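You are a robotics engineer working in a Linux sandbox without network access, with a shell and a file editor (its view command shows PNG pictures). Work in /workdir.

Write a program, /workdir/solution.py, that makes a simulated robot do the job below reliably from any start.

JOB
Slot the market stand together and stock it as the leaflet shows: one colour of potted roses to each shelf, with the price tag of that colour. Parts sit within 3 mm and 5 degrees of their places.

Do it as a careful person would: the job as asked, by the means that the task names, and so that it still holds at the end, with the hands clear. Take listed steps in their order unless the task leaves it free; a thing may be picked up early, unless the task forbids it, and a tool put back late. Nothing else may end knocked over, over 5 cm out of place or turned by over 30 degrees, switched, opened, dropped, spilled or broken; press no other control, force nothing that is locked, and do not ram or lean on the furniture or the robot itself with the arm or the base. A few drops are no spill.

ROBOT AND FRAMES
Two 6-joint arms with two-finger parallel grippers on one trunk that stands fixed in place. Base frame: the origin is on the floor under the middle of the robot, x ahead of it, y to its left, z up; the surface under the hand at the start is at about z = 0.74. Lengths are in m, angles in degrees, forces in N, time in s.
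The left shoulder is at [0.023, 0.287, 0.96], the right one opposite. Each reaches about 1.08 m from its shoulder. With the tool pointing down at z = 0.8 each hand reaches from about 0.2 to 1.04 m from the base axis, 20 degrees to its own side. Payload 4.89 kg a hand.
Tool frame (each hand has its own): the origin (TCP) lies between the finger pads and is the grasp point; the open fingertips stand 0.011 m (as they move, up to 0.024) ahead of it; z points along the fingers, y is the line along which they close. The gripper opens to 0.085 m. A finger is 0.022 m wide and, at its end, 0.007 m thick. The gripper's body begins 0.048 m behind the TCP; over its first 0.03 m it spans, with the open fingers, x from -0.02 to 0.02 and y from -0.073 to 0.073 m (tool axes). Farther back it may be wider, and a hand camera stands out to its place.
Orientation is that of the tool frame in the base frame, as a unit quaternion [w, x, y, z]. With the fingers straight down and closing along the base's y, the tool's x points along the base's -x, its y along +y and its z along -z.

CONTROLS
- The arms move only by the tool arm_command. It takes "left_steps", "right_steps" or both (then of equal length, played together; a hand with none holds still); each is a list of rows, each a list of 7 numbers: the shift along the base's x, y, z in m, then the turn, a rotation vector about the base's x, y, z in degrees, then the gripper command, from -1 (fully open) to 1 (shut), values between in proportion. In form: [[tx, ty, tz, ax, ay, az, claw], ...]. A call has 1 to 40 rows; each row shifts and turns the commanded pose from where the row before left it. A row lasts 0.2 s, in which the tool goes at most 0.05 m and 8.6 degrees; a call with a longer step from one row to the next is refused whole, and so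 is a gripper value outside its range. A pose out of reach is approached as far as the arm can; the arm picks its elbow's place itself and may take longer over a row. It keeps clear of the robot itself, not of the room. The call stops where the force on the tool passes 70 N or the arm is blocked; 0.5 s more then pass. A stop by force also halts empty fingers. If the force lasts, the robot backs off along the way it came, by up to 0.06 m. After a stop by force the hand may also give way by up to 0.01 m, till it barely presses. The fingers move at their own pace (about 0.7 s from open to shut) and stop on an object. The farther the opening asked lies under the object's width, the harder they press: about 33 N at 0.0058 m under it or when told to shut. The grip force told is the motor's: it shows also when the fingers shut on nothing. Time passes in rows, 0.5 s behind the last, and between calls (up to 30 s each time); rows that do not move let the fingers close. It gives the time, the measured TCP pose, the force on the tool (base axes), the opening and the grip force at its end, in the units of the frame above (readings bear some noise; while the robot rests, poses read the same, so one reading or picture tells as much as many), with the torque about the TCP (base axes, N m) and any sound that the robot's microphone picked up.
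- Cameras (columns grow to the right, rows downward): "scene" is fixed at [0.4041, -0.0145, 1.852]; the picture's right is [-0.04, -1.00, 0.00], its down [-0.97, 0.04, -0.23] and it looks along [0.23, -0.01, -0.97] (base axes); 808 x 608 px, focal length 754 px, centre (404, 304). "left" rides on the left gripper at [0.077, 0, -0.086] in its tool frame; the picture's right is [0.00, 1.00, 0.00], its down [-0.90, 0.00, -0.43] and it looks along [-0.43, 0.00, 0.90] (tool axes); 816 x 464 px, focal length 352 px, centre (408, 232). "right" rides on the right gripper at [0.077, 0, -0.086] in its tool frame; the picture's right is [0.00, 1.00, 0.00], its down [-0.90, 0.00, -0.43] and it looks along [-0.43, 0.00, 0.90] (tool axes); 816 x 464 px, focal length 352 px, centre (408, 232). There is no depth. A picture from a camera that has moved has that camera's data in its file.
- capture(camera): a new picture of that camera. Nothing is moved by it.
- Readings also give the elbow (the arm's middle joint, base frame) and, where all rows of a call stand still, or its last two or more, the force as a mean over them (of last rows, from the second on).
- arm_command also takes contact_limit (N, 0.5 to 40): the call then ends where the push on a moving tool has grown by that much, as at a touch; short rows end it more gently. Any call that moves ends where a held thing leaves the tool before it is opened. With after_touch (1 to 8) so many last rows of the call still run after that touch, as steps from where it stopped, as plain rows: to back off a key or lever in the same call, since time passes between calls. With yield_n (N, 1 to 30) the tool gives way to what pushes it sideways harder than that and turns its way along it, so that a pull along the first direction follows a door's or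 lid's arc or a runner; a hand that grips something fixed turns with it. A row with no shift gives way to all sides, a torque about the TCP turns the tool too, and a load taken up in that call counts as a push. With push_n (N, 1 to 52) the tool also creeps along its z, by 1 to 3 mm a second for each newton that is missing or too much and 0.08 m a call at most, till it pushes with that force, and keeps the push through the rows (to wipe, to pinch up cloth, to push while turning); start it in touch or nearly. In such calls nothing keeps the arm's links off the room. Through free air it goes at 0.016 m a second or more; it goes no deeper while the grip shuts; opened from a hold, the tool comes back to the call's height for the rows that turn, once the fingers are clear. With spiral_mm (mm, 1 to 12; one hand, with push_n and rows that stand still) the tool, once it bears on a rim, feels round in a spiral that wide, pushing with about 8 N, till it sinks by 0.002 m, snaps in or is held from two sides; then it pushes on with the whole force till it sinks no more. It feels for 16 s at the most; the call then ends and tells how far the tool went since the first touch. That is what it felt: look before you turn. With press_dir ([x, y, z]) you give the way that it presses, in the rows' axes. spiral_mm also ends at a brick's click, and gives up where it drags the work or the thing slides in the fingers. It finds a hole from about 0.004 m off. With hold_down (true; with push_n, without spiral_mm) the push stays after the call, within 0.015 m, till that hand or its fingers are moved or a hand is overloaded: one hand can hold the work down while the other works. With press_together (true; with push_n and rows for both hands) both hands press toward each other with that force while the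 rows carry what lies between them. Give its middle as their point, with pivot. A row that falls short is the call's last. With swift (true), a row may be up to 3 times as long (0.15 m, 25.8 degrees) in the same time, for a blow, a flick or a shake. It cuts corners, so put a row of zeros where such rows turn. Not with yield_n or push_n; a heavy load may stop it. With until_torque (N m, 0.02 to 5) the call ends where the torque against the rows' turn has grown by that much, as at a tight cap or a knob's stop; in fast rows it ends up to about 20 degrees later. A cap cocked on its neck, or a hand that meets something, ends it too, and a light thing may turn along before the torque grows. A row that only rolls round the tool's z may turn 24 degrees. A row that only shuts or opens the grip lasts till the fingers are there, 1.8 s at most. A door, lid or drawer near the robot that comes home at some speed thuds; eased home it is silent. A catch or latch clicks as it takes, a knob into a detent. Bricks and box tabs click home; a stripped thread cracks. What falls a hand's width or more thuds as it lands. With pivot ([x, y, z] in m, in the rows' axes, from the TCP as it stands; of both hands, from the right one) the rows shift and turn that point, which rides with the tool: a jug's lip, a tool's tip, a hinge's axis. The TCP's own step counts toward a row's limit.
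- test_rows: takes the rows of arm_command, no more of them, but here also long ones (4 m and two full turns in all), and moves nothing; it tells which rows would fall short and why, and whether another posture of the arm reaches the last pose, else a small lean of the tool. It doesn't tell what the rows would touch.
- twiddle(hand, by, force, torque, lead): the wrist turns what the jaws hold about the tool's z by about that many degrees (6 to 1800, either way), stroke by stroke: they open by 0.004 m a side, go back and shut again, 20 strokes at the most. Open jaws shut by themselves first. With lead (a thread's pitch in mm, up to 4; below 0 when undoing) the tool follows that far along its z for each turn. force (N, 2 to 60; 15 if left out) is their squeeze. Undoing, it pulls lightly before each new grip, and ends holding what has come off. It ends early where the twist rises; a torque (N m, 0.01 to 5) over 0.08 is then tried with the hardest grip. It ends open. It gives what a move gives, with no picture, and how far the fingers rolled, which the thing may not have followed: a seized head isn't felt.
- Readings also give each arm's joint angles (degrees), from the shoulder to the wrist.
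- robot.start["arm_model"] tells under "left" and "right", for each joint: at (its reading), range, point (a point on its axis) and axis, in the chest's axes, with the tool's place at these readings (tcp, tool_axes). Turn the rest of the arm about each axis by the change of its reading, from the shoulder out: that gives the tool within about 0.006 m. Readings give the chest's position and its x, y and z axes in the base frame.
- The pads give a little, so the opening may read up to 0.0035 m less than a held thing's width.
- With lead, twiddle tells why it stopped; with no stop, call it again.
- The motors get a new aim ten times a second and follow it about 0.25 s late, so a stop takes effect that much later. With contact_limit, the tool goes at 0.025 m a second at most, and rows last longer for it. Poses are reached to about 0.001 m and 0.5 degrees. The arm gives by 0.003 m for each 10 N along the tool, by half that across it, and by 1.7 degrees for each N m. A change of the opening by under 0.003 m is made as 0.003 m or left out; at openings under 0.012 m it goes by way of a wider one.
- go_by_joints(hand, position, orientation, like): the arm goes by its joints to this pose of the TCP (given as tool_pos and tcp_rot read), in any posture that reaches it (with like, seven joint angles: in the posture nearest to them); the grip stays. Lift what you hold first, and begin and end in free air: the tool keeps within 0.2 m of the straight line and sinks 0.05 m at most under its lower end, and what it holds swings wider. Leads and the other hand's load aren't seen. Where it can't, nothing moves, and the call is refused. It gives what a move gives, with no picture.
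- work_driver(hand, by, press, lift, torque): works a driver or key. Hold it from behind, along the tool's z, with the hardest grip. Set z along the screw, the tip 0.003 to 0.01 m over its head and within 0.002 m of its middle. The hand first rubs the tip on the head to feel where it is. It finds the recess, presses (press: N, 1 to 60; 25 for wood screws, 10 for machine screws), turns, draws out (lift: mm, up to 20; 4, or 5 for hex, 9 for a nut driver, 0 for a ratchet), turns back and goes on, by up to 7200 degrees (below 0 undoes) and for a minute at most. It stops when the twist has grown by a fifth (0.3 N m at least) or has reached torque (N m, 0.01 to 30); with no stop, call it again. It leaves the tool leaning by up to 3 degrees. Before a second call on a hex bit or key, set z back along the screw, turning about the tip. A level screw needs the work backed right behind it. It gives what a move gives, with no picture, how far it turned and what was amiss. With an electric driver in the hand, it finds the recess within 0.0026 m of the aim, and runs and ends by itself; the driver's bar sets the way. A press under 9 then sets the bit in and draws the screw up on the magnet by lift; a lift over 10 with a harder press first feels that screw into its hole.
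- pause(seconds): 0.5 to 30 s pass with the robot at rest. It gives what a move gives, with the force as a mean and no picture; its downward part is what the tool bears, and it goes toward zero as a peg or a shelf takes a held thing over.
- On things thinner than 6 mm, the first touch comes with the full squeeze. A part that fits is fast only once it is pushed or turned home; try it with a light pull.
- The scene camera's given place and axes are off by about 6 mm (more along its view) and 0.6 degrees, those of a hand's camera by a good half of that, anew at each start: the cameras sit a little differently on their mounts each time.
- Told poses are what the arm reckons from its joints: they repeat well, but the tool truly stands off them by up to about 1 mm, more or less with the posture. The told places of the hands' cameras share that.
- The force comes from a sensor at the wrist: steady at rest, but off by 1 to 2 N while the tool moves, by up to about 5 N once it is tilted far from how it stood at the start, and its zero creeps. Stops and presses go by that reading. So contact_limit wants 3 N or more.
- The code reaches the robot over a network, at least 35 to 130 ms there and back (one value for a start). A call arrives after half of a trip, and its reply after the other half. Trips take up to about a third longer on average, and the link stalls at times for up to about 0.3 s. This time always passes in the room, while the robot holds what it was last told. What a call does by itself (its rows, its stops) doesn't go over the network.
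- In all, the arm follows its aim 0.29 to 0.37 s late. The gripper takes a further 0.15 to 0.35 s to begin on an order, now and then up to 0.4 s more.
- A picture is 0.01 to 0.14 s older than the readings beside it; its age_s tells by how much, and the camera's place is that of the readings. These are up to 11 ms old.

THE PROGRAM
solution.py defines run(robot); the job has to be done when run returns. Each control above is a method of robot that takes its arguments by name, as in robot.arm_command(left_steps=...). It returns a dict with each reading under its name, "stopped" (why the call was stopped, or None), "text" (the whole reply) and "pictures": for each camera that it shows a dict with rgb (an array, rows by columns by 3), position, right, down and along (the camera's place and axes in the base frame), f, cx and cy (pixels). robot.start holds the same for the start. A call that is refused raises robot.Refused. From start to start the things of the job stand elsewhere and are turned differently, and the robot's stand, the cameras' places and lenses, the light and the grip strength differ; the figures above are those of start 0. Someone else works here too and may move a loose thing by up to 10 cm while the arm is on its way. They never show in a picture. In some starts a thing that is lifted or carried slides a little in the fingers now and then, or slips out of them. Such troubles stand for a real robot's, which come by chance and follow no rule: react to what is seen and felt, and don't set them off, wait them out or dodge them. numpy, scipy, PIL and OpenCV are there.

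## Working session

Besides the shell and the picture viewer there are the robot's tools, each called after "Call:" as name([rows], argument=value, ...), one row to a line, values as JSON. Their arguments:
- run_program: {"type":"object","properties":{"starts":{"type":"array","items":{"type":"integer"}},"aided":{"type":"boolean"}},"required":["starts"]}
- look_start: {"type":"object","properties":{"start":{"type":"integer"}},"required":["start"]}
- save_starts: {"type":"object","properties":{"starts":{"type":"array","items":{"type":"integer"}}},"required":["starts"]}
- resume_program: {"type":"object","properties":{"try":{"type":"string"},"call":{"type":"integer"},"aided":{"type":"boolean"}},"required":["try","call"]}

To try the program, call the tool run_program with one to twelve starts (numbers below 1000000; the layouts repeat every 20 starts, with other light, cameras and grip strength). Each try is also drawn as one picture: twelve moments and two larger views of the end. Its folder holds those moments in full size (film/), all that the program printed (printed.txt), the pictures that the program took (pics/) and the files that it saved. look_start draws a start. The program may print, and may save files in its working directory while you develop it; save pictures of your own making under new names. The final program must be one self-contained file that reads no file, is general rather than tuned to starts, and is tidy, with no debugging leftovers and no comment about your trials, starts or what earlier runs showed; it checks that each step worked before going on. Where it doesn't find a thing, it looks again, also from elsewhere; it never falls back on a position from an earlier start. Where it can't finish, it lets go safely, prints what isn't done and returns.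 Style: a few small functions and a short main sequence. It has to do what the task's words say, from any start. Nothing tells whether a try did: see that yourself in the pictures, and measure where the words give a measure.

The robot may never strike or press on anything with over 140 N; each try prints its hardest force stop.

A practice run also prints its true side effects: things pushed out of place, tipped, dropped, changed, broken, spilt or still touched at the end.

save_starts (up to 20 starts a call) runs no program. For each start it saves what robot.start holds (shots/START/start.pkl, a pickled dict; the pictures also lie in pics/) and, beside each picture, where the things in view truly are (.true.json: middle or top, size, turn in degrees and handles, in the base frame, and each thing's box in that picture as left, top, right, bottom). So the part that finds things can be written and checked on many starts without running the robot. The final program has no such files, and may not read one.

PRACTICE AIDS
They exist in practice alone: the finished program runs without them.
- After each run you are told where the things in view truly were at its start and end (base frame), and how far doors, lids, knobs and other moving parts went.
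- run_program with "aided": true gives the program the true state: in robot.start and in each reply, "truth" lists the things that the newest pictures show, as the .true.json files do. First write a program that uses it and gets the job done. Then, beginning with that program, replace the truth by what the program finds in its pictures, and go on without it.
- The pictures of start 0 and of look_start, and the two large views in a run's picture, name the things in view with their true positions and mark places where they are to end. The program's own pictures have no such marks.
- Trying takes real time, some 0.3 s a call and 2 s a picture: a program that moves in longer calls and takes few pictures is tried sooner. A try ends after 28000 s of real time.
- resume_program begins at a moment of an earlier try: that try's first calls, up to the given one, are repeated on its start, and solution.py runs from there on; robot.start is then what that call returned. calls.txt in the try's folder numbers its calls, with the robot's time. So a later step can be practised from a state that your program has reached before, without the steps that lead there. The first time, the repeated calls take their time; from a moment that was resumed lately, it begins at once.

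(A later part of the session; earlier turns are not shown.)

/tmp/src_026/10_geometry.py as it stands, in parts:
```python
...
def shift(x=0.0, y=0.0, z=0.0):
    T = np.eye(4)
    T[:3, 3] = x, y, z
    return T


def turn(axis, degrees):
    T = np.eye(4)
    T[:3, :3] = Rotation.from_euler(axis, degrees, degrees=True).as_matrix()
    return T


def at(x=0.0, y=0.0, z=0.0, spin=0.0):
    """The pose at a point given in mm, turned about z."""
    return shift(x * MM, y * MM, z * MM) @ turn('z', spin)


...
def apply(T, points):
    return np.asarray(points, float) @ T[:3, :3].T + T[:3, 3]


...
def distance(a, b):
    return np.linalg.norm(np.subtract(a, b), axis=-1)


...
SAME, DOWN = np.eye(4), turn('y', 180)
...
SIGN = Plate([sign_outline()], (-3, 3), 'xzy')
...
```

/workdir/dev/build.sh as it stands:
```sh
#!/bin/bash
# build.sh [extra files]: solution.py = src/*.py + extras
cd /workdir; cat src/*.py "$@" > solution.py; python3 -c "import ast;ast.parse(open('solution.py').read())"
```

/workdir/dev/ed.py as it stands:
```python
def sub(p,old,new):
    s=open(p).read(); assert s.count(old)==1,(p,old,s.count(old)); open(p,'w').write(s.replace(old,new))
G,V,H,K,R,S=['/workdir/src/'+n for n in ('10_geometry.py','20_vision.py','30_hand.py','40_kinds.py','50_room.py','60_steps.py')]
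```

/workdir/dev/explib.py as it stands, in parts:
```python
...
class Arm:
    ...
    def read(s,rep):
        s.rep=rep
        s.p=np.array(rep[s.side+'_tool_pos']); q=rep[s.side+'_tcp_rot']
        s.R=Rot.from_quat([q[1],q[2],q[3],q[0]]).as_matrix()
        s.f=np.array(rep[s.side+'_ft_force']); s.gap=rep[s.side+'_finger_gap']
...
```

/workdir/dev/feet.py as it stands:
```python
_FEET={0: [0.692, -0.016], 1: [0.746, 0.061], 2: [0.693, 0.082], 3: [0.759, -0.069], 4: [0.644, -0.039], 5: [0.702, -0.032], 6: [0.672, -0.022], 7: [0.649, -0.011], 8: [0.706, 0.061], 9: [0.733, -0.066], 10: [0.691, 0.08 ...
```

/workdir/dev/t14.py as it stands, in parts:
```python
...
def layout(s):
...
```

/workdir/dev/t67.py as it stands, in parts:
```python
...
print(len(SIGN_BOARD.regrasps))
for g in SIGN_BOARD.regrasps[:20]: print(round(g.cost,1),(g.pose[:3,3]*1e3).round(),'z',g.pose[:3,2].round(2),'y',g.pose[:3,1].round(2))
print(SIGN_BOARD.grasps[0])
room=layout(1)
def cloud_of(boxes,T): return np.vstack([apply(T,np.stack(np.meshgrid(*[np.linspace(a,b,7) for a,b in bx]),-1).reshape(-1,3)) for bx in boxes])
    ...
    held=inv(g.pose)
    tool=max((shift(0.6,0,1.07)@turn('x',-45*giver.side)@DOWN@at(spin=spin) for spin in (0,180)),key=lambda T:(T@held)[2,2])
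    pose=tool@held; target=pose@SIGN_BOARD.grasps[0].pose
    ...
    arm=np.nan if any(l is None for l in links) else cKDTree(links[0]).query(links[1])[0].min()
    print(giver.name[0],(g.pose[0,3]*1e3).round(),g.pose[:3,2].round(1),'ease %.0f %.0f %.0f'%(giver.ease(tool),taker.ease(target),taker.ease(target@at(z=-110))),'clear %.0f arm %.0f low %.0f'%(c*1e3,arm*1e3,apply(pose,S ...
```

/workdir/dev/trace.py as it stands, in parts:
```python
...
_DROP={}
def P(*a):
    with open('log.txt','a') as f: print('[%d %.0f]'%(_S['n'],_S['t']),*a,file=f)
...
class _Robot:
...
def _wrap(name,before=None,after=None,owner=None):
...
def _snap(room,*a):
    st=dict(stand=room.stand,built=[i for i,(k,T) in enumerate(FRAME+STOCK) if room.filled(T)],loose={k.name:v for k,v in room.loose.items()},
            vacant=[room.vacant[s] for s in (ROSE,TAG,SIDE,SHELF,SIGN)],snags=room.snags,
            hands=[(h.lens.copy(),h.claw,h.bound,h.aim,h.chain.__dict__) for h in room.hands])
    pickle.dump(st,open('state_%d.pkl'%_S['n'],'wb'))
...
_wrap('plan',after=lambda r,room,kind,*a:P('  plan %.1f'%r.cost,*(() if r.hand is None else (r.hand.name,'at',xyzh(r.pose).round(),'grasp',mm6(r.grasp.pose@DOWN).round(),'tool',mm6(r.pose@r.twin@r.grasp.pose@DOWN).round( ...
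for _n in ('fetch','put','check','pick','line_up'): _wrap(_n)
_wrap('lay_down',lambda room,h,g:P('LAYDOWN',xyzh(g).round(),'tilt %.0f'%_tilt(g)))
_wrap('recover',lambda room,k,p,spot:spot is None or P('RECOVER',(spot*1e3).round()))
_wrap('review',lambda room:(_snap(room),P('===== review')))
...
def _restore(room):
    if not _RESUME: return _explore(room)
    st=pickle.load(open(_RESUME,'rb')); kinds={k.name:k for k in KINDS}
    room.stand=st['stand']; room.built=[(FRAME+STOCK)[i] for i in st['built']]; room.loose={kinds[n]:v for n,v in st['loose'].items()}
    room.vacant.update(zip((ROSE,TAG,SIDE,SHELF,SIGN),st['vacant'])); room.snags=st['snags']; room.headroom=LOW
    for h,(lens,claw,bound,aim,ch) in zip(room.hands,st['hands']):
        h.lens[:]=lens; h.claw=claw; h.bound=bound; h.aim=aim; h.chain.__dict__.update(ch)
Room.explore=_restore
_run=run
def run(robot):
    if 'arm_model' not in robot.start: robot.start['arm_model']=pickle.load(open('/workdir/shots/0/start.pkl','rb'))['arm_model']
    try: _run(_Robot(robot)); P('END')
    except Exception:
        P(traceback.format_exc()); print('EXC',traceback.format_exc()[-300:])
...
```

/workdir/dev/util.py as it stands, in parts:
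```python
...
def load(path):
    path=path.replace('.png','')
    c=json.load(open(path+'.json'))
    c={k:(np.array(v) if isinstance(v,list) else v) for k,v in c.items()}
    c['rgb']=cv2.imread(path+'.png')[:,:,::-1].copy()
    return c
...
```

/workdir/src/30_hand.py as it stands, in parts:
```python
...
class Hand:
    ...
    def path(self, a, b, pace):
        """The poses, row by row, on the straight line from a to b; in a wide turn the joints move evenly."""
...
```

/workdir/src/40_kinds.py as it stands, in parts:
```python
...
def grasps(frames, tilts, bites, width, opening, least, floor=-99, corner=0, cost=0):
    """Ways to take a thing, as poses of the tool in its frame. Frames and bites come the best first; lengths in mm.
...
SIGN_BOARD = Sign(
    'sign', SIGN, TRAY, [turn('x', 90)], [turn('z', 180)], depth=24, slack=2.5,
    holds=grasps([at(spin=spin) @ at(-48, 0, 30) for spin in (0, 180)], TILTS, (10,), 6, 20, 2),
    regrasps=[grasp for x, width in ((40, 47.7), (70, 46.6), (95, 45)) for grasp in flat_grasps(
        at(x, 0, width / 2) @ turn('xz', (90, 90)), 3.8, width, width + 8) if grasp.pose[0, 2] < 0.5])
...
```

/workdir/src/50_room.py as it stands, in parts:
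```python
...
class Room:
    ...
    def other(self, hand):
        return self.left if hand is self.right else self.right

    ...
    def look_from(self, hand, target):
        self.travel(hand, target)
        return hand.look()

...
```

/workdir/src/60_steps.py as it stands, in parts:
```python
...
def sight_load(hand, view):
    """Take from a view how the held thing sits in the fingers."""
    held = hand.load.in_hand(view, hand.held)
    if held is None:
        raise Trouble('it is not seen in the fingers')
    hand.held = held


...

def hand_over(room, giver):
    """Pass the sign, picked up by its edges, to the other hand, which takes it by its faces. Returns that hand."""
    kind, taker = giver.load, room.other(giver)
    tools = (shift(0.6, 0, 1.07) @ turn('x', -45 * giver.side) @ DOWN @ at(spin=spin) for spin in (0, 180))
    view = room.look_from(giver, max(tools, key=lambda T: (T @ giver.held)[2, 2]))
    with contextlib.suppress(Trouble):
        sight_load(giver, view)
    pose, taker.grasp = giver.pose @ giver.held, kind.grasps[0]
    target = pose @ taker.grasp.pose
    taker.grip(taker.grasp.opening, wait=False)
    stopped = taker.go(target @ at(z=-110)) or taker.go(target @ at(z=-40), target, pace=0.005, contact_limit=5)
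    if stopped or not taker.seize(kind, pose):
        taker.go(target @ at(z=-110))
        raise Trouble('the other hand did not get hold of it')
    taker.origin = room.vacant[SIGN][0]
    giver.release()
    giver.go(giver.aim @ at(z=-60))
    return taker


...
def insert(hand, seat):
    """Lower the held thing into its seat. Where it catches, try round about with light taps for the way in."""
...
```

```bash
cd /workdir; python3 - <<'E'
import sys; sys.path.insert(0,'dev')
from ed import *
sub(S,'''def hand_over(room, giver):
    """Pass the sign, picked up by its edges, to the other hand, which takes it by its faces. Returns that hand."""
    kind, taker = giver.load, room.other(giver)
    tools = (shift(0.6, 0, 1.07) @ turn('x', -45 * giver.side) @ DOWN @ at(spin=spin) for spin in (0, 180))
    view = room.look_from(giver, max(tools, key=lambda T: (T @ giver.held)[2, 2]))
    with contextlib.suppress(Trouble):
        sight_load(giver, view)
    pose, taker.grasp = giver.pose @ giver.held, kind.grasps[0]
    target = pose @ taker.grasp.pose
''','''def meeting(giver, taker):
    """The giver's pose, tilted inward high over the table, in which the taker gets at the held thing most easily."""
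    def ease(T):
        target = T @ giver.held @ taker.grasp.pose
        return min(giver.ease(T), taker.ease(target), taker.ease(target @ at(z=-110))) if target[2, 2] < 0 else -99

    return max((shift(0.58, 0, 1.11) @ turn('xz', (-45 * giver.side, yaw)) @ DOWN @ at(spin=spin)
                for yaw in (0, -12, 12, -25, 25) for spin in (0, 180)), key=ease)


def hand_over(room, giver):
    """Pass the sign, picked up by its edges, to the other hand, which takes it by its faces. Returns that hand."""
    kind, taker = giver.load, room.other(giver)
    taker.grasp = kind.grasps[0]
    view = room.look_from(giver, meeting(giver, taker))
    with contextlib.suppress(Trouble):
        sight_load(giver, view)
    pose = giver.pose @ giver.held
    target = pose @ taker.grasp.pose
''')
s=open('dev/t67.py').read()
s=s.replace("    tool=max((shift(0.6,0,1.07)@turn('x',-45*giver.side)@DOWN@at(spin=spin) for spin in (0,180)),key=lambda T:(T@held)[2,2])","    giver.held=held; taker.grasp=SIGN_BOARD.grasps[0]; tool=meeting(giver,taker)")
s=s.replace("for g in SIGN_BOARD.regrasps[:20]: print","for g in []: print").replace("print(SIGN_BOARD.grasps[0])","acc=[]")
s=s[:s.index("    print(giver.name[0]")]+"    acc.append((giver.ease(tool),taker.ease(target),taker.ease(target@at(z=-110)),c*1e3,arm*1e3,apply(pose,SIGN.points)[:,2].min()*1e3))\nprint(np.min(acc,0))\nprint(room.left.chain.limits)\n"
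s=s.replace("room=layout(1)","room=layout(int(sys.argv[1]))")
open('dev/t67.py','w').write(s)
E
for l in 1 0 11; do python3 dev/t67.py $l; done; cat dev/lg.sh dev/sum.sh
```

```text
60
[ 12.84  12.88  16.11  11.9  222.12 939.62]
[[-170.  170.]
 [ -95.  112.]
 [  10.  164.]
 [ -66.  273.]
 [  15.  165.]
 [-175.  175.]]
60
[ 12.84  12.88  16.31  11.9  222.2  939.62]
[[-170.  170.]
 [ -95.  112.]
 [  10.  164.]
 [ -66.  273.]
 [  15.  165.]
 [-175.  175.]]
60
[ 11.89  13.55  15.72  11.9  222.24 939.62]
[[-170.  170.]
 [ -95.  112.]
 [  10.  164.]
 [ -66.  273.]
 [  15.  165.]
 [-175.  175.]]
#!/bin/bash
cut -c1-${W:-210} /workdir/runs/$1/log.txt | sed "s/stopped in row [0-9]* ([a-z]* hand)://; s/  */ /g; s/\[ /[/g; s/ \]/]/g; s/-0\. /0 /g; s/\. / /g; s/\.\]/]/g"
#!/bin/bash
# sum.sh RUNPREFIX: troubles, pecks, misses per start
for d in /workdir/runs/$1_start*; do r=$(basename $d); echo "== $r $(tail -1 $d/log.txt | cut -c1-30) pecks: $(grep -a inserted $d/log.txt | awk '{for(i=1;i<=NF;i++) if($i=="calls" && $(i+1)>2) printf "%s:%s ", $(i-1), $(i+1)}') maxmiss: $(grep -ao 'miss [0-9.]*' $d/log.txt | sort -k2 -n | tail -2 | tr -d 'mis\n')"
W=170 /workdir/dev/lg.sh $r | grep -aE "TROUBLE|LAYDOWN|leant|thud|Error|FORCED|stray|plan [0-9]{2}\.|over_seat.*None"; done
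```

```bash
cd /workdir; cat > dev/drops2.py <<'E'

# ======== dev: forced sign drops by layout
_PLAN={9:.1,14:.2,15:.35,19:.5,12:.7,10:.15,8:.25,4:.05,6:.9,17:.28}
_run2=run
def run(robot):
    f=[t for t in robot.start['truth'] if t['name']=='stand foot'][0]['centre'][:2]
    k=min(_FEET,key=lambda k:distance(_FEET[k],f))
    if k in _PLAN: _DROP[5]=[(_PLAN[k],None)]
    P('layout',k,_DROP); _run2(robot)
E
python3 - <<'E'
import sys; sys.path.insert(0,'/workdir/dev')
from ed import *
T='/workdir/dev/trace.py'
sub(T,"for _n in ('fetch','put','check','pick','line_up'): _wrap(_n)","for _n in ('fetch','put','check','pick','line_up'): _wrap(_n)\n_wrap('hand_over',lambda room,h:P('HANDOVER',h.name),lambda r,room,h:P('HANDED'))\n_wrap('recover',lambda room,k,p,spot:spot is None or _snap(room))")
sub(T,"hands=[(h.lens.copy(),h.claw,h.bound,h.aim,h.chain.__dict__) for h in room.hands])","hands=[(h.lens.copy(),h.claw,h.bound,h.aim,h.chain.__dict__) for h in room.hands],gains=[h.gains for h in room.hands])")
sub(T,"        h.lens[:]=lens; h.claw=claw; h.bound=bound; h.aim=aim; h.chain.__dict__.update(ch)\n","        h.lens[:]=lens; h.claw=claw; h.bound=bound; h.aim=aim; h.chain.__dict__.update(ch); h.gains=st['gains'][h is room.right]\n")
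sub(T,"    try: _run(_Robot(robot))","    if _RESUME: robot.start['pictures']=pickle.load(open('/workdir/shots/0/start.pkl','rb'))['pictures']\n    try: _run(_Robot(robot))")
E
sed -i 's/TROUBLE|LAYDOWN/TROUBLE|HAND|LAYDOWN/' dev/sum.sh; dev/build.sh dev/trace.py dev/feet.py dev/drops2.py; python3 -c "import solution"
```

```text
(no output)
```

Call:
run_program(starts=[201,209,1089,1074,1035,1079,1032,1010,1037,1008,1044,1066], aided=true)

```text
start 201: the program ran to its end; ended at 884 s after 401 calls; force stops 0; side effects: none; picture: runs/033_start201/film.png
truly, at the start (base frame, m): stand foot middle [0.746, 0.061, 0.749], turned -172.0 degrees; stepped side middle [0.767, -0.358, 0.837], turned -86.0 degrees; stepped side middle [0.77, -0.402, 0.837], turned -86.0 degrees; stand shelf middle [0.725, 0.435, 0.773], turned 2.0 degrees; potted rose middle [0.714, -0.248, 0.782], turned -86.0 degrees; potted rose middle [0.773, -0.305, 0.782], turned -63.0 degrees; potted rose middle [0.897, -0.397, 0.782], turned 49.0 degrees; price tag middle [0.863, -0.242, 0.767], turned -86.0 degrees; stand shelf middle [0.728, 0.362, 0.773], turned 2.0 degrees; potted rose middle [0.71, -0.197, 0.782], turned -18.0 degrees; potted rose middle [0.763, -0.188, 0.782], turned -169.0 degrees; potted rose middle [0.63, -0.375, 0.782], turned 70.0 degrees; price tag middle [0.867, -0.304, 0.767], turned -86.0 degrees; stand shelf middle [0.731, 0.289, 0.773], turned 2.0 degrees; potted rose middle [0.652, -0.177, 0.782], turned -55.0 degrees; potted rose middle [0.617, -0.254, 0.782], turned -118.0 degrees
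truly, at the end (base frame, m): stand foot middle [0.746, 0.061, 0.749], turned -172.0 degrees; stepped side middle [0.854, 0.077, 0.837], turned 8.0 degrees; stepped side middle [0.637, 0.046, 0.837], turned 8.0 degrees; stand shelf middle [0.754, 0.0, 0.787], turned 8.0 degrees; potted rose middle [0.786, 0.005, 0.796], turned -77.0 degrees; potted rose middle [0.733, -0.003, 0.796], turned -49.0 degrees; potted rose middle [0.681, -0.01, 0.796], turned 58.0 degrees; price tag middle [0.832, 0.011, 0.799], turned 8.0 degrees; stand shelf middle [0.748, 0.049, 0.823], turned 8.0 degrees; potted rose middle [0.727, 0.047, 0.832], turned 24.0 degrees; potted rose middle [0.675, 0.039, 0.832], turned -161.0 degrees; potted rose middle [0.779, 0.054, 0.832], turned 80.0 degrees; price tag middle [0.825, 0.06, 0.835], turned 8.0 degrees; stand shelf middle [0.74, 0.099, 0.859], turned 8.0 degrees; potted rose middle [0.72, 0.096, 0.868], turned -66.0 degrees; potted rose middle [0.771, 0.103, 0.868], turned -114.0 degrees
purple tag: it slipped out of the fingers
purple tag: the fingers met something
purple tag: the fingers met something

start 209: the program ran to its end; ended at 615 s after 209 calls; force stops 0; side effects: none; picture: runs/033_start209/film.png
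truly, at the start (base frame, m): stand foot middle [0.733, -0.066, 0.749], turned -85.0 degrees; stepped side middle [0.676, -0.445, 0.837], turned -90.0 degrees; stepped side middle [0.676, -0.49, 0.837], turned -90.0 degrees; stand shelf middle [0.657, 0.325, 0.773], turned 3.0 degrees; potted rose middle [0.631, -0.332, 0.782], turned -90.0 degrees; potted rose middle [0.55, -0.287, 0.782], turned -71.0 degrees; potted rose middle [0.699, -0.394, 0.782], turned -90.0 degrees; price tag middle [0.78, -0.337, 0.767], turned -90.0 degrees; stand shelf middle [0.661, 0.252, 0.773], turned 3.0 degrees; potted rose middle [0.57, -0.352, 0.782], turned -92.0 degrees; potted rose middle [0.701, -0.256, 0.782], turned -11.0 degrees; potted rose middle [0.699, -0.332, 0.782], turned -90.0 degrees; price tag middle [0.78, -0.399, 0.767], turned -90.0 degrees; stand shelf middle [0.665, 0.179, 0.773], turned 3.0 degrees; potted rose middle [0.631, -0.27, 0.782], turned -90.0 degrees; potted rose middle [0.535, -0.489, 0.782], turned 138.0 degrees
truly, at the end (base frame, m): stand foot middle [0.734, -0.069, 0.749], turned -85.0 degrees; stepped side middle [0.724, 0.04, 0.837], turned -85.0 degrees; stepped side middle [0.745, -0.179, 0.837], turned -85.0 degrees; stand shelf middle [0.722, -0.071, 0.823], turned -85.0 degrees; potted rose middle [0.631, -0.332, 0.782], turned -90.0 degrees; potted rose middle [0.55, -0.287, 0.782], turned -71.0 degrees; potted rose middle [0.699, -0.394, 0.782], turned -90.0 degrees; price tag middle [0.78, -0.337, 0.767], turned -90.0 degrees; stand shelf middle [0.672, -0.076, 0.787], turned -85.0 degrees; potted rose middle [0.57, -0.352, 0.782], turned -92.0 degrees; potted rose middle [0.701, -0.256, 0.782], turned -11.0 degrees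; potted rose middle [0.699, -0.332, 0.782], turned -90.0 degrees; price tag middle [0.78, -0.399, 0.767], turned -90.0 degrees; stand shelf middle [0.771, -0.066, 0.859], turned -85.0 degrees; potted rose middle [0.631, -0.27, 0.782], turned -90.0 degrees; potted rose middle [0.535, -0.489, 0.782], turned 138.0 degrees
sign: it slipped out of the fingers
sign: it is out of reach
sign: it is not where it was
sign: the fingers met something
sign: it is out of reach
not done: sign
not done: purple rose
not done: purple tag
not done: purple rose
not done: purple rose
not done: red rose
not done: red tag
not done: red rose
not done: red rose
not done: yellow rose
not done: yellow tag
not done: yellow rose
not done: yellow rose

start 1089: the program ran to its end; ended at 675 s after 344 calls; force stops 0; side effects: none; picture: runs/033_start1089/film.png
truly, at the start (base frame, m): stand foot middle [0.733, -0.066, 0.749], turned -85.0 degrees; stepped side middle [0.676, -0.445, 0.837], turned -90.0 degrees; stepped side middle [0.676, -0.49, 0.837], turned -90.0 degrees; stand shelf middle [0.657, 0.325, 0.773], turned 3.0 degrees; potted rose middle [0.631, -0.332, 0.782], turned -90.0 degrees; potted rose middle [0.55, -0.287, 0.782], turned -71.0 degrees; potted rose middle [0.699, -0.394, 0.782], turned -90.0 degrees; price tag middle [0.78, -0.337, 0.767], turned -90.0 degrees; stand shelf middle [0.661, 0.252, 0.773], turned 3.0 degrees; potted rose middle [0.57, -0.352, 0.782], turned -92.0 degrees; potted rose middle [0.701, -0.256, 0.782], turned -11.0 degrees; potted rose middle [0.699, -0.332, 0.782], turned -90.0 degrees; price tag middle [0.78, -0.399, 0.767], turned -90.0 degrees; stand shelf middle [0.665, 0.179, 0.773], turned 3.0 degrees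; potted rose middle [0.631, -0.27, 0.782], turned -90.0 degrees; potted rose middle [0.535, -0.489, 0.782], turned 138.0 degrees
truly, at the end (base frame, m): stand foot middle [0.734, -0.066, 0.749], turned -85.0 degrees; stepped side middle [0.726, 0.044, 0.837], turned -85.0 degrees; stepped side middle [0.745, -0.175, 0.837], turned -85.0 degrees; stand shelf middle [0.673, -0.071, 0.787], turned -85.0 degrees; potted rose middle [0.676, -0.103, 0.796], turned -85.0 degrees; potted rose middle [0.671, -0.05, 0.796], turned -67.0 degrees; potted rose middle [0.666, 0.002, 0.796], turned -94.0 degrees; price tag middle [0.68, -0.149, 0.799], turned -85.0 degrees; stand shelf middle [0.772, -0.062, 0.859], turned -85.0 degrees; potted rose middle [0.721, -0.046, 0.832], turned -88.0 degrees; potted rose middle [0.716, 0.007, 0.832], turned -29.0 degrees; potted rose middle [0.726, -0.099, 0.832], turned -85.0 degrees; price tag middle [0.73, -0.144, 0.835], turned -85.0 degrees; stand shelf middle [0.723, -0.067, 0.823], turned -85.0 degrees; potted rose middle [0.775, -0.095, 0.868], turned -85.0 degrees; potted rose middle [0.765, 0.011, 0.868], turned 152.0 degrees
sign: it slipped out of the fingers
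yellow rose: it is not where it was

start 1074: the program ran to its end; ended at 834 s after 395 calls; force stops 0; side effects: none; picture: runs/033_start1074/film.png
truly, at the start (base frame, m): stand foot middle [0.722, -0.038, 0.749], turned -90.0 degrees; stepped side middle [0.675, -0.4, 0.837], turned -85.0 degrees; stepped side middle [0.679, -0.444, 0.837], turned -85.0 degrees; stand shelf middle [0.667, 0.382, 0.773], turned 4.0 degrees; potted rose middle [0.534, -0.225, 0.782], turned -24.0 degrees; potted rose middle [0.537, -0.428, 0.782], turned -56.0 degrees; potted rose middle [0.694, -0.347, 0.782], turned -85.0 degrees; price tag middle [0.77, -0.284, 0.767], turned -85.0 degrees; stand shelf middle [0.672, 0.309, 0.773], turned 4.0 degrees; potted rose middle [0.558, -0.358, 0.782], turned -85.0 degrees; potted rose middle [0.71, -0.212, 0.782], turned -85.0 degrees; potted rose middle [0.673, -0.295, 0.782], turned -128.0 degrees; price tag middle [0.775, -0.345, 0.767], turned -85.0 degrees; stand shelf middle [0.677, 0.237, 0.773], turned 4.0 degrees; potted rose middle [0.604, -0.265, 0.782], turned 165.0 degrees; potted rose middle [0.554, -0.296, 0.782], turned -85.0 degrees
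truly, at the end (base frame, m): stand foot middle [0.722, -0.038, 0.749], turned -90.0 degrees; stepped side middle [0.722, 0.072, 0.837], turned -90.0 degrees; stepped side middle [0.723, -0.148, 0.837], turned -90.0 degrees; stand shelf middle [0.76, -0.038, 0.859], turned -90.0 degrees; potted rose middle [0.66, -0.07, 0.796], turned -25.0 degrees; potted rose middle [0.66, -0.017, 0.796], turned -56.0 degrees; potted rose middle [0.659, 0.035, 0.796], turned -78.0 degrees; price tag middle [0.66, -0.116, 0.799], turned -90.0 degrees; stand shelf middle [0.71, -0.038, 0.823], turned -90.0 degrees; potted rose middle [0.71, -0.07, 0.832], turned -82.0 degrees; potted rose middle [0.709, 0.036, 0.832], turned -141.0 degrees; potted rose middle [0.709, -0.017, 0.832], turned -107.0 degrees; price tag middle [0.71, -0.116, 0.835], turned -90.0 degrees; stand shelf middle [0.66, -0.038, 0.787], turned -90.0 degrees; potted rose middle [0.76, -0.07, 0.868], turned 169.0 degrees; potted rose middle [0.76, 0.036, 0.868], turned -124.0 degrees
side: it slipped out of the fingers
sign: it slipped out of the fingers
sign: it slipped out of the fingers

start 1035: the program ran to its end; ended at 712 s after 313 calls; force stops 0; side effects: none; picture: runs/033_start1035/film.png
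truly, at the start (base frame, m): stand foot middle [0.691, -0.029, 0.749], turned -92.0 degrees; stepped side middle [0.715, -0.392, 0.837], turned -85.0 degrees; stepped side middle [0.719, -0.437, 0.837], turned -85.0 degrees; stand shelf middle [0.659, 0.381, 0.773], turned 8.0 degrees; potted rose middle [0.894, -0.556, 0.756], turned -7.0 degrees; potted rose middle [0.559, -0.219, 0.782], turned 129.0 degrees; potted rose middle [0.653, -0.302, 0.782], turned 95.0 degrees; price tag middle [0.81, -0.276, 0.767], turned -85.0 degrees; stand shelf middle [0.669, 0.308, 0.773], turned 8.0 degrees; potted rose middle [0.572, -0.401, 0.782], turned -130.0 degrees; potted rose middle [0.731, -0.284, 0.782], turned -177.0 degrees; potted rose middle [0.739, -0.333, 0.782], turned 169.0 degrees; price tag middle [0.815, -0.338, 0.767], turned -85.0 degrees; stand shelf middle [0.679, 0.236, 0.773], turned 8.0 degrees; potted rose middle [0.656, -0.221, 0.782], turned -85.0 degrees; potted rose middle [0.559, -0.292, 0.782], turned -156.0 degrees
truly, at the end (base frame, m): stand foot middle [0.691, -0.029, 0.749], turned -92.0 degrees; stepped side middle [0.696, 0.081, 0.837], turned -92.0 degrees; stepped side middle [0.689, -0.139, 0.837], turned -92.0 degrees; stand shelf middle [0.73, -0.03, 0.859], turned -92.0 degrees; potted rose middle [0.632, 0.047, 0.796], turned -10.0 degrees; potted rose middle [0.63, -0.006, 0.796], turned 123.0 degrees; potted rose middle [0.629, -0.059, 0.796], turned 95.0 degrees; price tag middle [0.627, -0.105, 0.799], turned -92.0 degrees; stand shelf middle [0.679, -0.028, 0.823], turned -92.0 degrees; potted rose middle [0.679, -0.06, 0.832], turned -129.0 degrees; potted rose middle [0.68, -0.007, 0.832], turned -144.0 degrees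; potted rose middle [0.681, 0.045, 0.832], turned 167.0 degrees; price tag middle [0.677, -0.106, 0.835], turned -92.0 degrees; stand shelf middle [0.629, -0.027, 0.787], turned -92.0 degrees; potted rose middle [0.732, 0.044, 0.868], turned -126.0 degrees; potted rose middle [0.728, -0.062, 0.868], turned -157.0 degrees
sign: it slipped out of the fingers

start 1079: the program ran to its end; ended at 688 s after 334 calls; force stops 0; side effects: none; picture: runs/033_start1079/film.png
truly, at the start (base frame, m): stand foot middle [0.628, 0.03, 0.749], turned -90.0 degrees; stepped side middle [0.579, -0.352, 0.837], turned -86.0 degrees; stepped side middle [0.582, -0.397, 0.837], turned -86.0 degrees; stand shelf middle [0.556, 0.425, 0.773], turned 8.0 degrees; potted rose middle [0.638, -0.163, 0.782], turned -173.0 degrees; potted rose middle [0.453, -0.173, 0.782], turned -2.0 degrees; potted rose middle [0.549, -0.312, 0.782], turned 145.0 degrees; price tag middle [0.676, -0.237, 0.767], turned -86.0 degrees; stand shelf middle [0.567, 0.353, 0.773], turned 8.0 degrees; potted rose middle [0.546, -0.241, 0.782], turned 6.0 degrees; potted rose middle [0.537, -0.165, 0.782], turned -78.0 degrees; potted rose middle [0.61, -0.249, 0.782], turned 104.0 degrees; price tag middle [0.68, -0.299, 0.767], turned -86.0 degrees; stand shelf middle [0.577, 0.281, 0.773], turned 8.0 degrees; potted rose middle [0.435, -0.393, 0.782], turned 21.0 degrees; potted rose middle [0.451, -0.301, 0.782], turned -27.0 degrees
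truly, at the end (base frame, m): stand foot middle [0.628, 0.03, 0.749], turned -90.0 degrees; stepped side middle [0.629, 0.14, 0.837], turned -90.0 degrees; stepped side middle [0.629, -0.08, 0.837], turned -90.0 degrees; stand shelf middle [0.566, 0.03, 0.787], turned -90.0 degrees; potted rose middle [0.567, 0.104, 0.796], turned 132.0 degrees; potted rose middle [0.566, -0.002, 0.796], turned -3.0 degrees; potted rose middle [0.566, 0.051, 0.796], turned 147.0 degrees; price tag middle [0.566, -0.048, 0.799], turned -90.0 degrees; stand shelf middle [0.666, 0.03, 0.859], turned -90.0 degrees; potted rose middle [0.616, 0.05, 0.832], turned 9.0 degrees; potted rose middle [0.616, -0.002, 0.832], turned -79.0 degrees; potted rose middle [0.616, 0.104, 0.832], turned 102.0 degrees; price tag middle [0.616, -0.048, 0.835], turned -90.0 degrees; stand shelf middle [0.616, 0.03, 0.823], turned -90.0 degrees; potted rose middle [0.667, 0.103, 0.868], turned 19.0 degrees; potted rose middle [0.667, 0.05, 0.868], turned -28.0 degrees
sign: it slipped out of the fingers

start 1032: the program ran to its end; ended at 614 s after 264 calls; force stops 0; side effects: none; picture: runs/033_start1032/film.png
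truly, at the start (base frame, m): stand foot middle [0.792, -0.042, 0.749], turned -91.0 degrees; stepped side middle [0.774, -0.437, 0.837], turned -92.0 degrees; stepped side middle [0.773, -0.482, 0.837], turned -92.0 degrees; stand shelf middle [0.774, 0.35, 0.773], turned -6.0 degrees; potted rose middle [0.796, -0.287, 0.782], turned 155.0 degrees; potted rose middle [0.704, -0.374, 0.782], turned 145.0 degrees; potted rose middle [0.64, -0.458, 0.782], turned -85.0 degrees; price tag middle [0.881, -0.332, 0.767], turned -92.0 degrees; stand shelf middle [0.767, 0.277, 0.773], turned -6.0 degrees; potted rose middle [0.631, -0.389, 0.782], turned 132.0 degrees; potted rose middle [0.848, -0.257, 0.782], turned -85.0 degrees; potted rose middle [0.813, -0.354, 0.782], turned -18.0 degrees; price tag middle [0.879, -0.394, 0.767], turned -92.0 degrees; stand shelf middle [0.76, 0.205, 0.773], turned -6.0 degrees; potted rose middle [0.734, -0.261, 0.782], turned -92.0 degrees; potted rose middle [0.629, -0.311, 0.782], turned -22.0 degrees
truly, at the end (base frame, m): stand foot middle [0.792, -0.042, 0.749], turned -91.0 degrees; stepped side middle [0.794, 0.068, 0.837], turned -91.0 degrees; stepped side middle [0.792, -0.152, 0.837], turned -91.0 degrees; stand shelf middle [0.78, -0.042, 0.823], turned -91.0 degrees; potted rose middle [0.796, -0.287, 0.782], turned 155.0 degrees; potted rose middle [0.704, -0.374, 0.782], turned 145.0 degrees; potted rose middle [0.64, -0.458, 0.782], turned -85.0 degrees; price tag middle [0.881, -0.332, 0.767], turned -92.0 degrees; stand shelf middle [0.731, -0.042, 0.787], turned -91.0 degrees; potted rose middle [0.631, -0.389, 0.782], turned 132.0 degrees; potted rose middle [0.848, -0.257, 0.782], turned -85.0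 degrees; potted rose middle [0.813, -0.354, 0.782], turned -18.0 degrees; price tag middle [0.879, -0.394, 0.767], turned -92.0 degrees; stand shelf middle [0.83, -0.043, 0.859], turned -90.0 degrees; potted rose middle [0.734, -0.261, 0.782], turned -92.0 degrees; potted rose middle [0.629, -0.311, 0.782], turned -22.0 degrees
sign: it slipped out of the fingers
sign: it is not to be seen
sign: it is not to be seen
sign: it is not to be seen
sign: it is not where it was
not done: sign
not done: purple rose
not done: purple tag
not done: purple rose
not done: purple rose
not done: red rose
not done: red tag
not done: red rose
not done: red rose
not done: yellow rose
not done: yellow tag
not done: yellow rose
not done: yellow rose

start 1010: the program ran to its end; ended at 636 s after 319 calls; force stops 0; side effects: none; picture: runs/033_start1010/film.png
truly, at the start (base frame, m): stand foot middle [0.691, 0.082, 0.749], turned -88.0 degrees; stepped side middle [0.708, -0.3, 0.837], turned -83.0 degrees; stepped side middle [0.713, -0.345, 0.837], turned -83.0 degrees; stand shelf middle [0.677, 0.483, 0.773], turned -4.0 degrees; potted rose middle [0.66, -0.234, 0.782], turned 54.0 degrees; potted rose middle [0.551, -0.194, 0.782], turned -118.0 degrees; potted rose middle [0.739, -0.224, 0.782], turned -63.0 degrees; price tag middle [0.799, -0.181, 0.767], turned -83.0 degrees; stand shelf middle [0.673, 0.41, 0.773], turned -4.0 degrees; potted rose middle [0.59, -0.263, 0.782], turned -83.0 degrees; potted rose middle [0.718, -0.172, 0.782], turned -65.0 degrees; potted rose middle [0.567, -0.338, 0.782], turned 114.0 degrees; price tag middle [0.806, -0.242, 0.767], turned -83.0 degrees; stand shelf middle [0.668, 0.337, 0.773], turned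 -4.0 degrees; potted rose middle [0.56, -0.131, 0.782], turned -59.0 degrees; potted rose middle [0.602, -0.182, 0.782], turned 8.0 degrees
truly, at the end (base frame, m): stand foot middle [0.692, 0.082, 0.749], turned -88.0 degrees; stepped side middle [0.696, -0.028, 0.837], turned -88.0 degrees; stepped side middle [0.689, 0.192, 0.837], turned -88.0 degrees; stand shelf middle [0.68, 0.081, 0.823], turned -88.0 degrees; potted rose middle [0.63, 0.101, 0.796], turned 58.0 degrees; potted rose middle [0.628, 0.154, 0.796], turned -118.0 degrees; potted rose middle [0.631, 0.048, 0.796], turned -59.0 degrees; price tag middle [0.632, 0.002, 0.799], turned -88.0 degrees; stand shelf middle [0.63, 0.08, 0.787], turned -88.0 degrees; potted rose middle [0.68, 0.103, 0.832], turned -78.0 degrees; potted rose middle [0.677, 0.155, 0.832], turned -55.0 degrees; potted rose middle [0.681, 0.049, 0.832], turned 125.0 degrees; price tag middle [0.682, 0.003, 0.835], turned -88.0 degrees; stand shelf middle [0.73, 0.083, 0.859], turned -88.0 degrees; potted rose middle [0.729, 0.104, 0.868], turned -54.0 degrees; potted rose middle [0.727, 0.157, 0.868], turned 12.0 degrees
sign: it slipped out of the fingers

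start 1037: the program ran to its end; ended at 692 s after 337 calls; force stops 0; side effects: none; picture: runs/033_start1037/film.png
truly, at the start (base frame, m): stand foot middle [0.651, -0.012, 0.749], turned -87.0 degrees; stepped side middle [0.651, -0.393, 0.837], turned -86.0 degrees; stepped side middle [0.655, -0.438, 0.837], turned -86.0 degrees; stand shelf middle [0.634, 0.389, 0.773], turned -3.0 degrees; potted rose middle [0.545, -0.28, 0.782], turned -60.0 degrees; potted rose middle [0.525, -0.228, 0.782], turned -86.0 degrees; potted rose middle [0.662, -0.268, 0.782], turned 96.0 degrees; price tag middle [0.747, -0.278, 0.767], turned -86.0 degrees; stand shelf middle [0.631, 0.316, 0.773], turned -3.0 degrees; potted rose middle [0.504, -0.353, 0.782], turned 100.0 degrees; potted rose middle [0.661, -0.217, 0.782], turned -86.0 degrees; potted rose middle [0.607, -0.335, 0.782], turned 150.0 degrees; price tag middle [0.751, -0.339, 0.767], turned -86.0 degrees; stand shelf middle [0.628, 0.243, 0.773], turned -3.0 degrees; potted rose middle [0.593, -0.222, 0.782], turned -86.0 degrees; potted rose middle [0.795, -0.548, 0.756], turned -171.0 degrees
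truly, at the end (base frame, m): stand foot middle [0.651, -0.012, 0.749], turned -87.0 degrees; stepped side middle [0.645, 0.098, 0.837], turned -87.0 degrees; stepped side middle [0.658, -0.122, 0.837], turned -87.0 degrees; stand shelf middle [0.588, -0.016, 0.787], turned -87.0 degrees; potted rose middle [0.586, 0.005, 0.796], turned -53.0 degrees; potted rose middle [0.585, 0.058, 0.796], turned -98.0 degrees; potted rose middle [0.591, -0.047, 0.796], turned 100.0 degrees; price tag middle [0.593, -0.093, 0.799], turned -87.0 degrees; stand shelf middle [0.638, -0.013, 0.823], turned -87.0 degrees; potted rose middle [0.637, 0.008, 0.832], turned 105.0 degrees; potted rose middle [0.634, 0.061, 0.832], turned -138.0 degrees; potted rose middle [0.64, -0.045, 0.832], turned 150.0 degrees; price tag middle [0.643, -0.09, 0.835], turned -87.0 degrees; stand shelf middle [0.688, -0.01, 0.859], turned -87.0 degrees; potted rose middle [0.69, -0.042, 0.868], turned -81.0 degrees; potted rose middle [0.684, 0.064, 0.868], turned 61.0 degrees
sign: it slipped out of the fingers
yellow rose: it is not where it was

start 1008: the program ran to its end; ended at 565 s after 297 calls; force stops 0; side effects: none; picture: runs/033_start1008/film.png
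truly, at the start (base frame, m): stand foot middle [0.706, 0.061, 0.749], turned 180.0 degrees; stepped side middle [0.675, -0.335, 0.837], turned -90.0 degrees; stepped side middle [0.675, -0.38, 0.837], turned -90.0 degrees; stand shelf middle [0.674, 0.448, 0.773], turned 1.0 degrees; potted rose middle [0.63, -0.222, 0.782], turned -90.0 degrees; potted rose middle [0.542, -0.147, 0.782], turned -125.0 degrees; potted rose middle [0.799, -0.363, 0.782], turned -88.0 degrees; price tag middle [0.779, -0.228, 0.767], turned -90.0 degrees; stand shelf middle [0.675, 0.375, 0.773], turned 1.0 degrees; potted rose middle [0.577, -0.301, 0.782], turned -87.0 degrees; potted rose middle [0.698, -0.16, 0.782], turned -90.0 degrees; potted rose middle [0.698, -0.222, 0.782], turned -90.0 degrees; price tag middle [0.779, -0.29, 0.767], turned -90.0 degrees; stand shelf middle [0.676, 0.302, 0.773], turned 1.0 degrees; potted rose middle [0.611, -0.163, 0.782], turned 2.0 degrees; potted rose middle [0.536, -0.23, 0.782], turned 58.0 degrees
truly, at the end (base frame, m): stand foot middle [0.706, 0.061, 0.749], turned 180.0 degrees; stepped side middle [0.816, 0.062, 0.837], turned 0.0 degrees; stepped side middle [0.596, 0.062, 0.837], turned 0.0 degrees; stand shelf middle [0.706, 0.099, 0.859], turned 0.0 degrees; potted rose middle [0.685, -0.001, 0.796], turned -91.0 degrees; potted rose middle [0.738, 0.0, 0.796], turned -124.0 degrees; potted rose middle [0.632, 0.0, 0.796], turned -88.0 degrees; price tag middle [0.784, -0.001, 0.799], turned 0.0 degrees; stand shelf middle [0.706, -0.001, 0.787], turned 0.0 degrees; potted rose middle [0.632, 0.05, 0.832], turned -87.0 degrees; potted rose middle [0.739, 0.05, 0.832], turned -90.0 degrees; potted rose middle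 [0.685, 0.05, 0.832], turned -91.0 degrees; price tag middle [0.785, 0.049, 0.835], turned 0.0 degrees; stand shelf middle [0.706, 0.049, 0.823], turned 0.0 degrees; potted rose middle [0.738, 0.1, 0.868], turned 3.0 degrees; potted rose middle [0.686, 0.099, 0.868], turned 56.0 degrees
sign: it slipped out of the fingers

start 1044: the program ran to its end; ended at 525 s after 190 calls; force stops 0; side effects: none; picture: runs/033_start1044/film.png
truly, at the start (base frame, m): stand foot middle [0.644, -0.039, 0.749], turned 5.0 degrees; stepped side middle [0.654, -0.454, 0.837], turned -87.0 degrees; stepped side middle [0.657, -0.499, 0.837], turned -87.0 degrees; stand shelf middle [0.614, 0.326, 0.773], turned 0.0 degrees; potted rose middle [0.623, -0.409, 0.782], turned 63.0 degrees; potted rose middle [0.459, -0.331, 0.756], turned -87.0 degrees; potted rose middle [0.689, -0.371, 0.782], turned -7.0 degrees; price tag middle [0.752, -0.34, 0.767], turned -87.0 degrees; stand shelf middle [0.614, 0.253, 0.773], turned 0.0 degrees; potted rose middle [0.543, -0.286, 0.782], turned 55.0 degrees; potted rose middle [0.667, -0.278, 0.782], turned -87.0 degrees; potted rose middle [0.521, -0.448, 0.782], turned 143.0 degrees; price tag middle [0.755, -0.402, 0.767], turned -87.0 degrees; stand shelf middle [0.615, 0.18, 0.773], turned 0.0 degrees; potted rose middle [0.599, -0.282, 0.782], turned -87.0 degrees; potted rose middle [0.598, -0.351, 0.782], turned 36.0 degrees
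truly, at the end (base frame, m): stand foot middle [0.644, -0.039, 0.749], turned 5.0 degrees; stepped side middle [0.534, -0.047, 0.837], turned 5.0 degrees; stepped side middle [0.754, -0.029, 0.837], turned 5.0 degrees; stand shelf middle [0.641, -0.001, 0.859], turned 5.0 degrees; potted rose middle [0.623, -0.409, 0.782], turned 63.0 degrees; potted rose middle [0.459, -0.331, 0.756], turned -87.0 degrees; potted rose middle [0.689, -0.371, 0.782], turned -7.0 degrees; price tag middle [0.752, -0.34, 0.767], turned -87.0 degrees; stand shelf middle [0.645, -0.051, 0.823], turned 5.0 degrees; potted rose middle [0.543, -0.286, 0.782], turned 55.0 degrees; potted rose middle [0.667, -0.278, 0.782], turned -87.0 degrees; potted rose middle [0.521, -0.448, 0.782], turned 143.0 degrees; price tag middle [0.755, -0.402, 0.767], turned -87.0 degrees; stand shelf middle [0.649, -0.101, 0.787], turned 5.0 degrees; potted rose middle [0.599, -0.282, 0.782], turned -87.0 degrees; potted rose middle [0.598, -0.351, 0.782], turned 36.0 degrees
sign: it slipped out of the fingers
sign: it is out of reach
sign: it is out of reach
sign: it is out of reach
sign: it is out of reach
not done: sign
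not done: purple rose
not done: purple tag
not done: purple rose
not done: purple rose
not done: red rose
not done: red tag
not done: red rose
not done: red rose
not done: yellow rose
not done: yellow tag
not done: yellow rose
not done: yellow rose

start 1066: the program ran to its end; ended at 560 s after 202 calls; force stops 0; side effects: none; picture: runs/033_start1066/film.png
truly, at the start (base frame, m): stand foot middle [0.672, -0.022, 0.749], turned -84.0 degrees; stepped side middle [0.635, -0.404, 0.837], turned -85.0 degrees; stepped side middle [0.639, -0.449, 0.837], turned -85.0 degrees; stand shelf middle [0.615, 0.404, 0.773], turned 5.0 degrees; potted rose middle [0.514, -0.448, 0.782], turned -77.0 degrees; potted rose middle [0.586, -0.285, 0.782], turned 90.0 degrees; potted rose middle [0.769, -0.417, 0.782], turned 116.0 degrees; price tag middle [0.729, -0.287, 0.767], turned -85.0 degrees; stand shelf middle [0.621, 0.331, 0.773], turned 5.0 degrees; potted rose middle [0.509, -0.398, 0.782], turned -80.0 degrees; potted rose middle [0.642, -0.228, 0.782], turned -85.0 degrees; potted rose middle [0.648, -0.29, 0.782], turned -85.0 degrees; price tag middle [0.734, -0.349, 0.767], turned -85.0 degrees; stand shelf middle [0.627, 0.259, 0.773], turned 5.0 degrees; potted rose middle [0.574, -0.234, 0.782], turned -85.0 degrees; potted rose middle [0.477, -0.273, 0.782], turned 178.0 degrees
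truly, at the end (base frame, m): stand foot middle [0.673, -0.022, 0.749], turned -84.0 degrees; stepped side middle [0.685, -0.131, 0.837], turned -84.0 degrees; stepped side middle [0.663, 0.088, 0.837], turned -84.0 degrees; stand shelf middle [0.611, -0.028, 0.787], turned -84.0 degrees; potted rose middle [0.514, -0.448, 0.782], turned -77.0 degrees; potted rose middle [0.586, -0.285, 0.782], turned 90.0 degrees; potted rose middle [0.769, -0.417, 0.782], turned 116.0 degrees; price tag middle [0.729, -0.287, 0.767], turned -85.0 degrees; stand shelf middle [0.661, -0.023, 0.823], turned -84.0 degrees; potted rose middle [0.509, -0.398, 0.782], turned -80.0 degrees; potted rose middle [0.642, -0.228, 0.782], turned -85.0 degrees; potted rose middle [0.648, -0.29, 0.782], turned -85.0 degrees; price tag middle [0.734, -0.349, 0.767], turned -85.0 degrees; stand shelf middle [0.71, -0.018, 0.859], turned -84.0 degrees; potted rose middle [0.574, -0.234, 0.782], turned -85.0 degrees; potted rose middle [0.477, -0.273, 0.782], turned 178.0 degrees
sign: it slipped out of the fingers
sign: it is not where it was
sign: it is out of reach
sign: it is out of reach
sign: it is out of reach
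not done: sign
not done: purple rose
not done: purple tag
not done: purple rose
not done: purple rose
not done: red rose
not done: red tag
not done: red rose
not done: red rose
not done: yellow rose
not done: yellow tag
not done: yellow rose
not done: yellow rose
```

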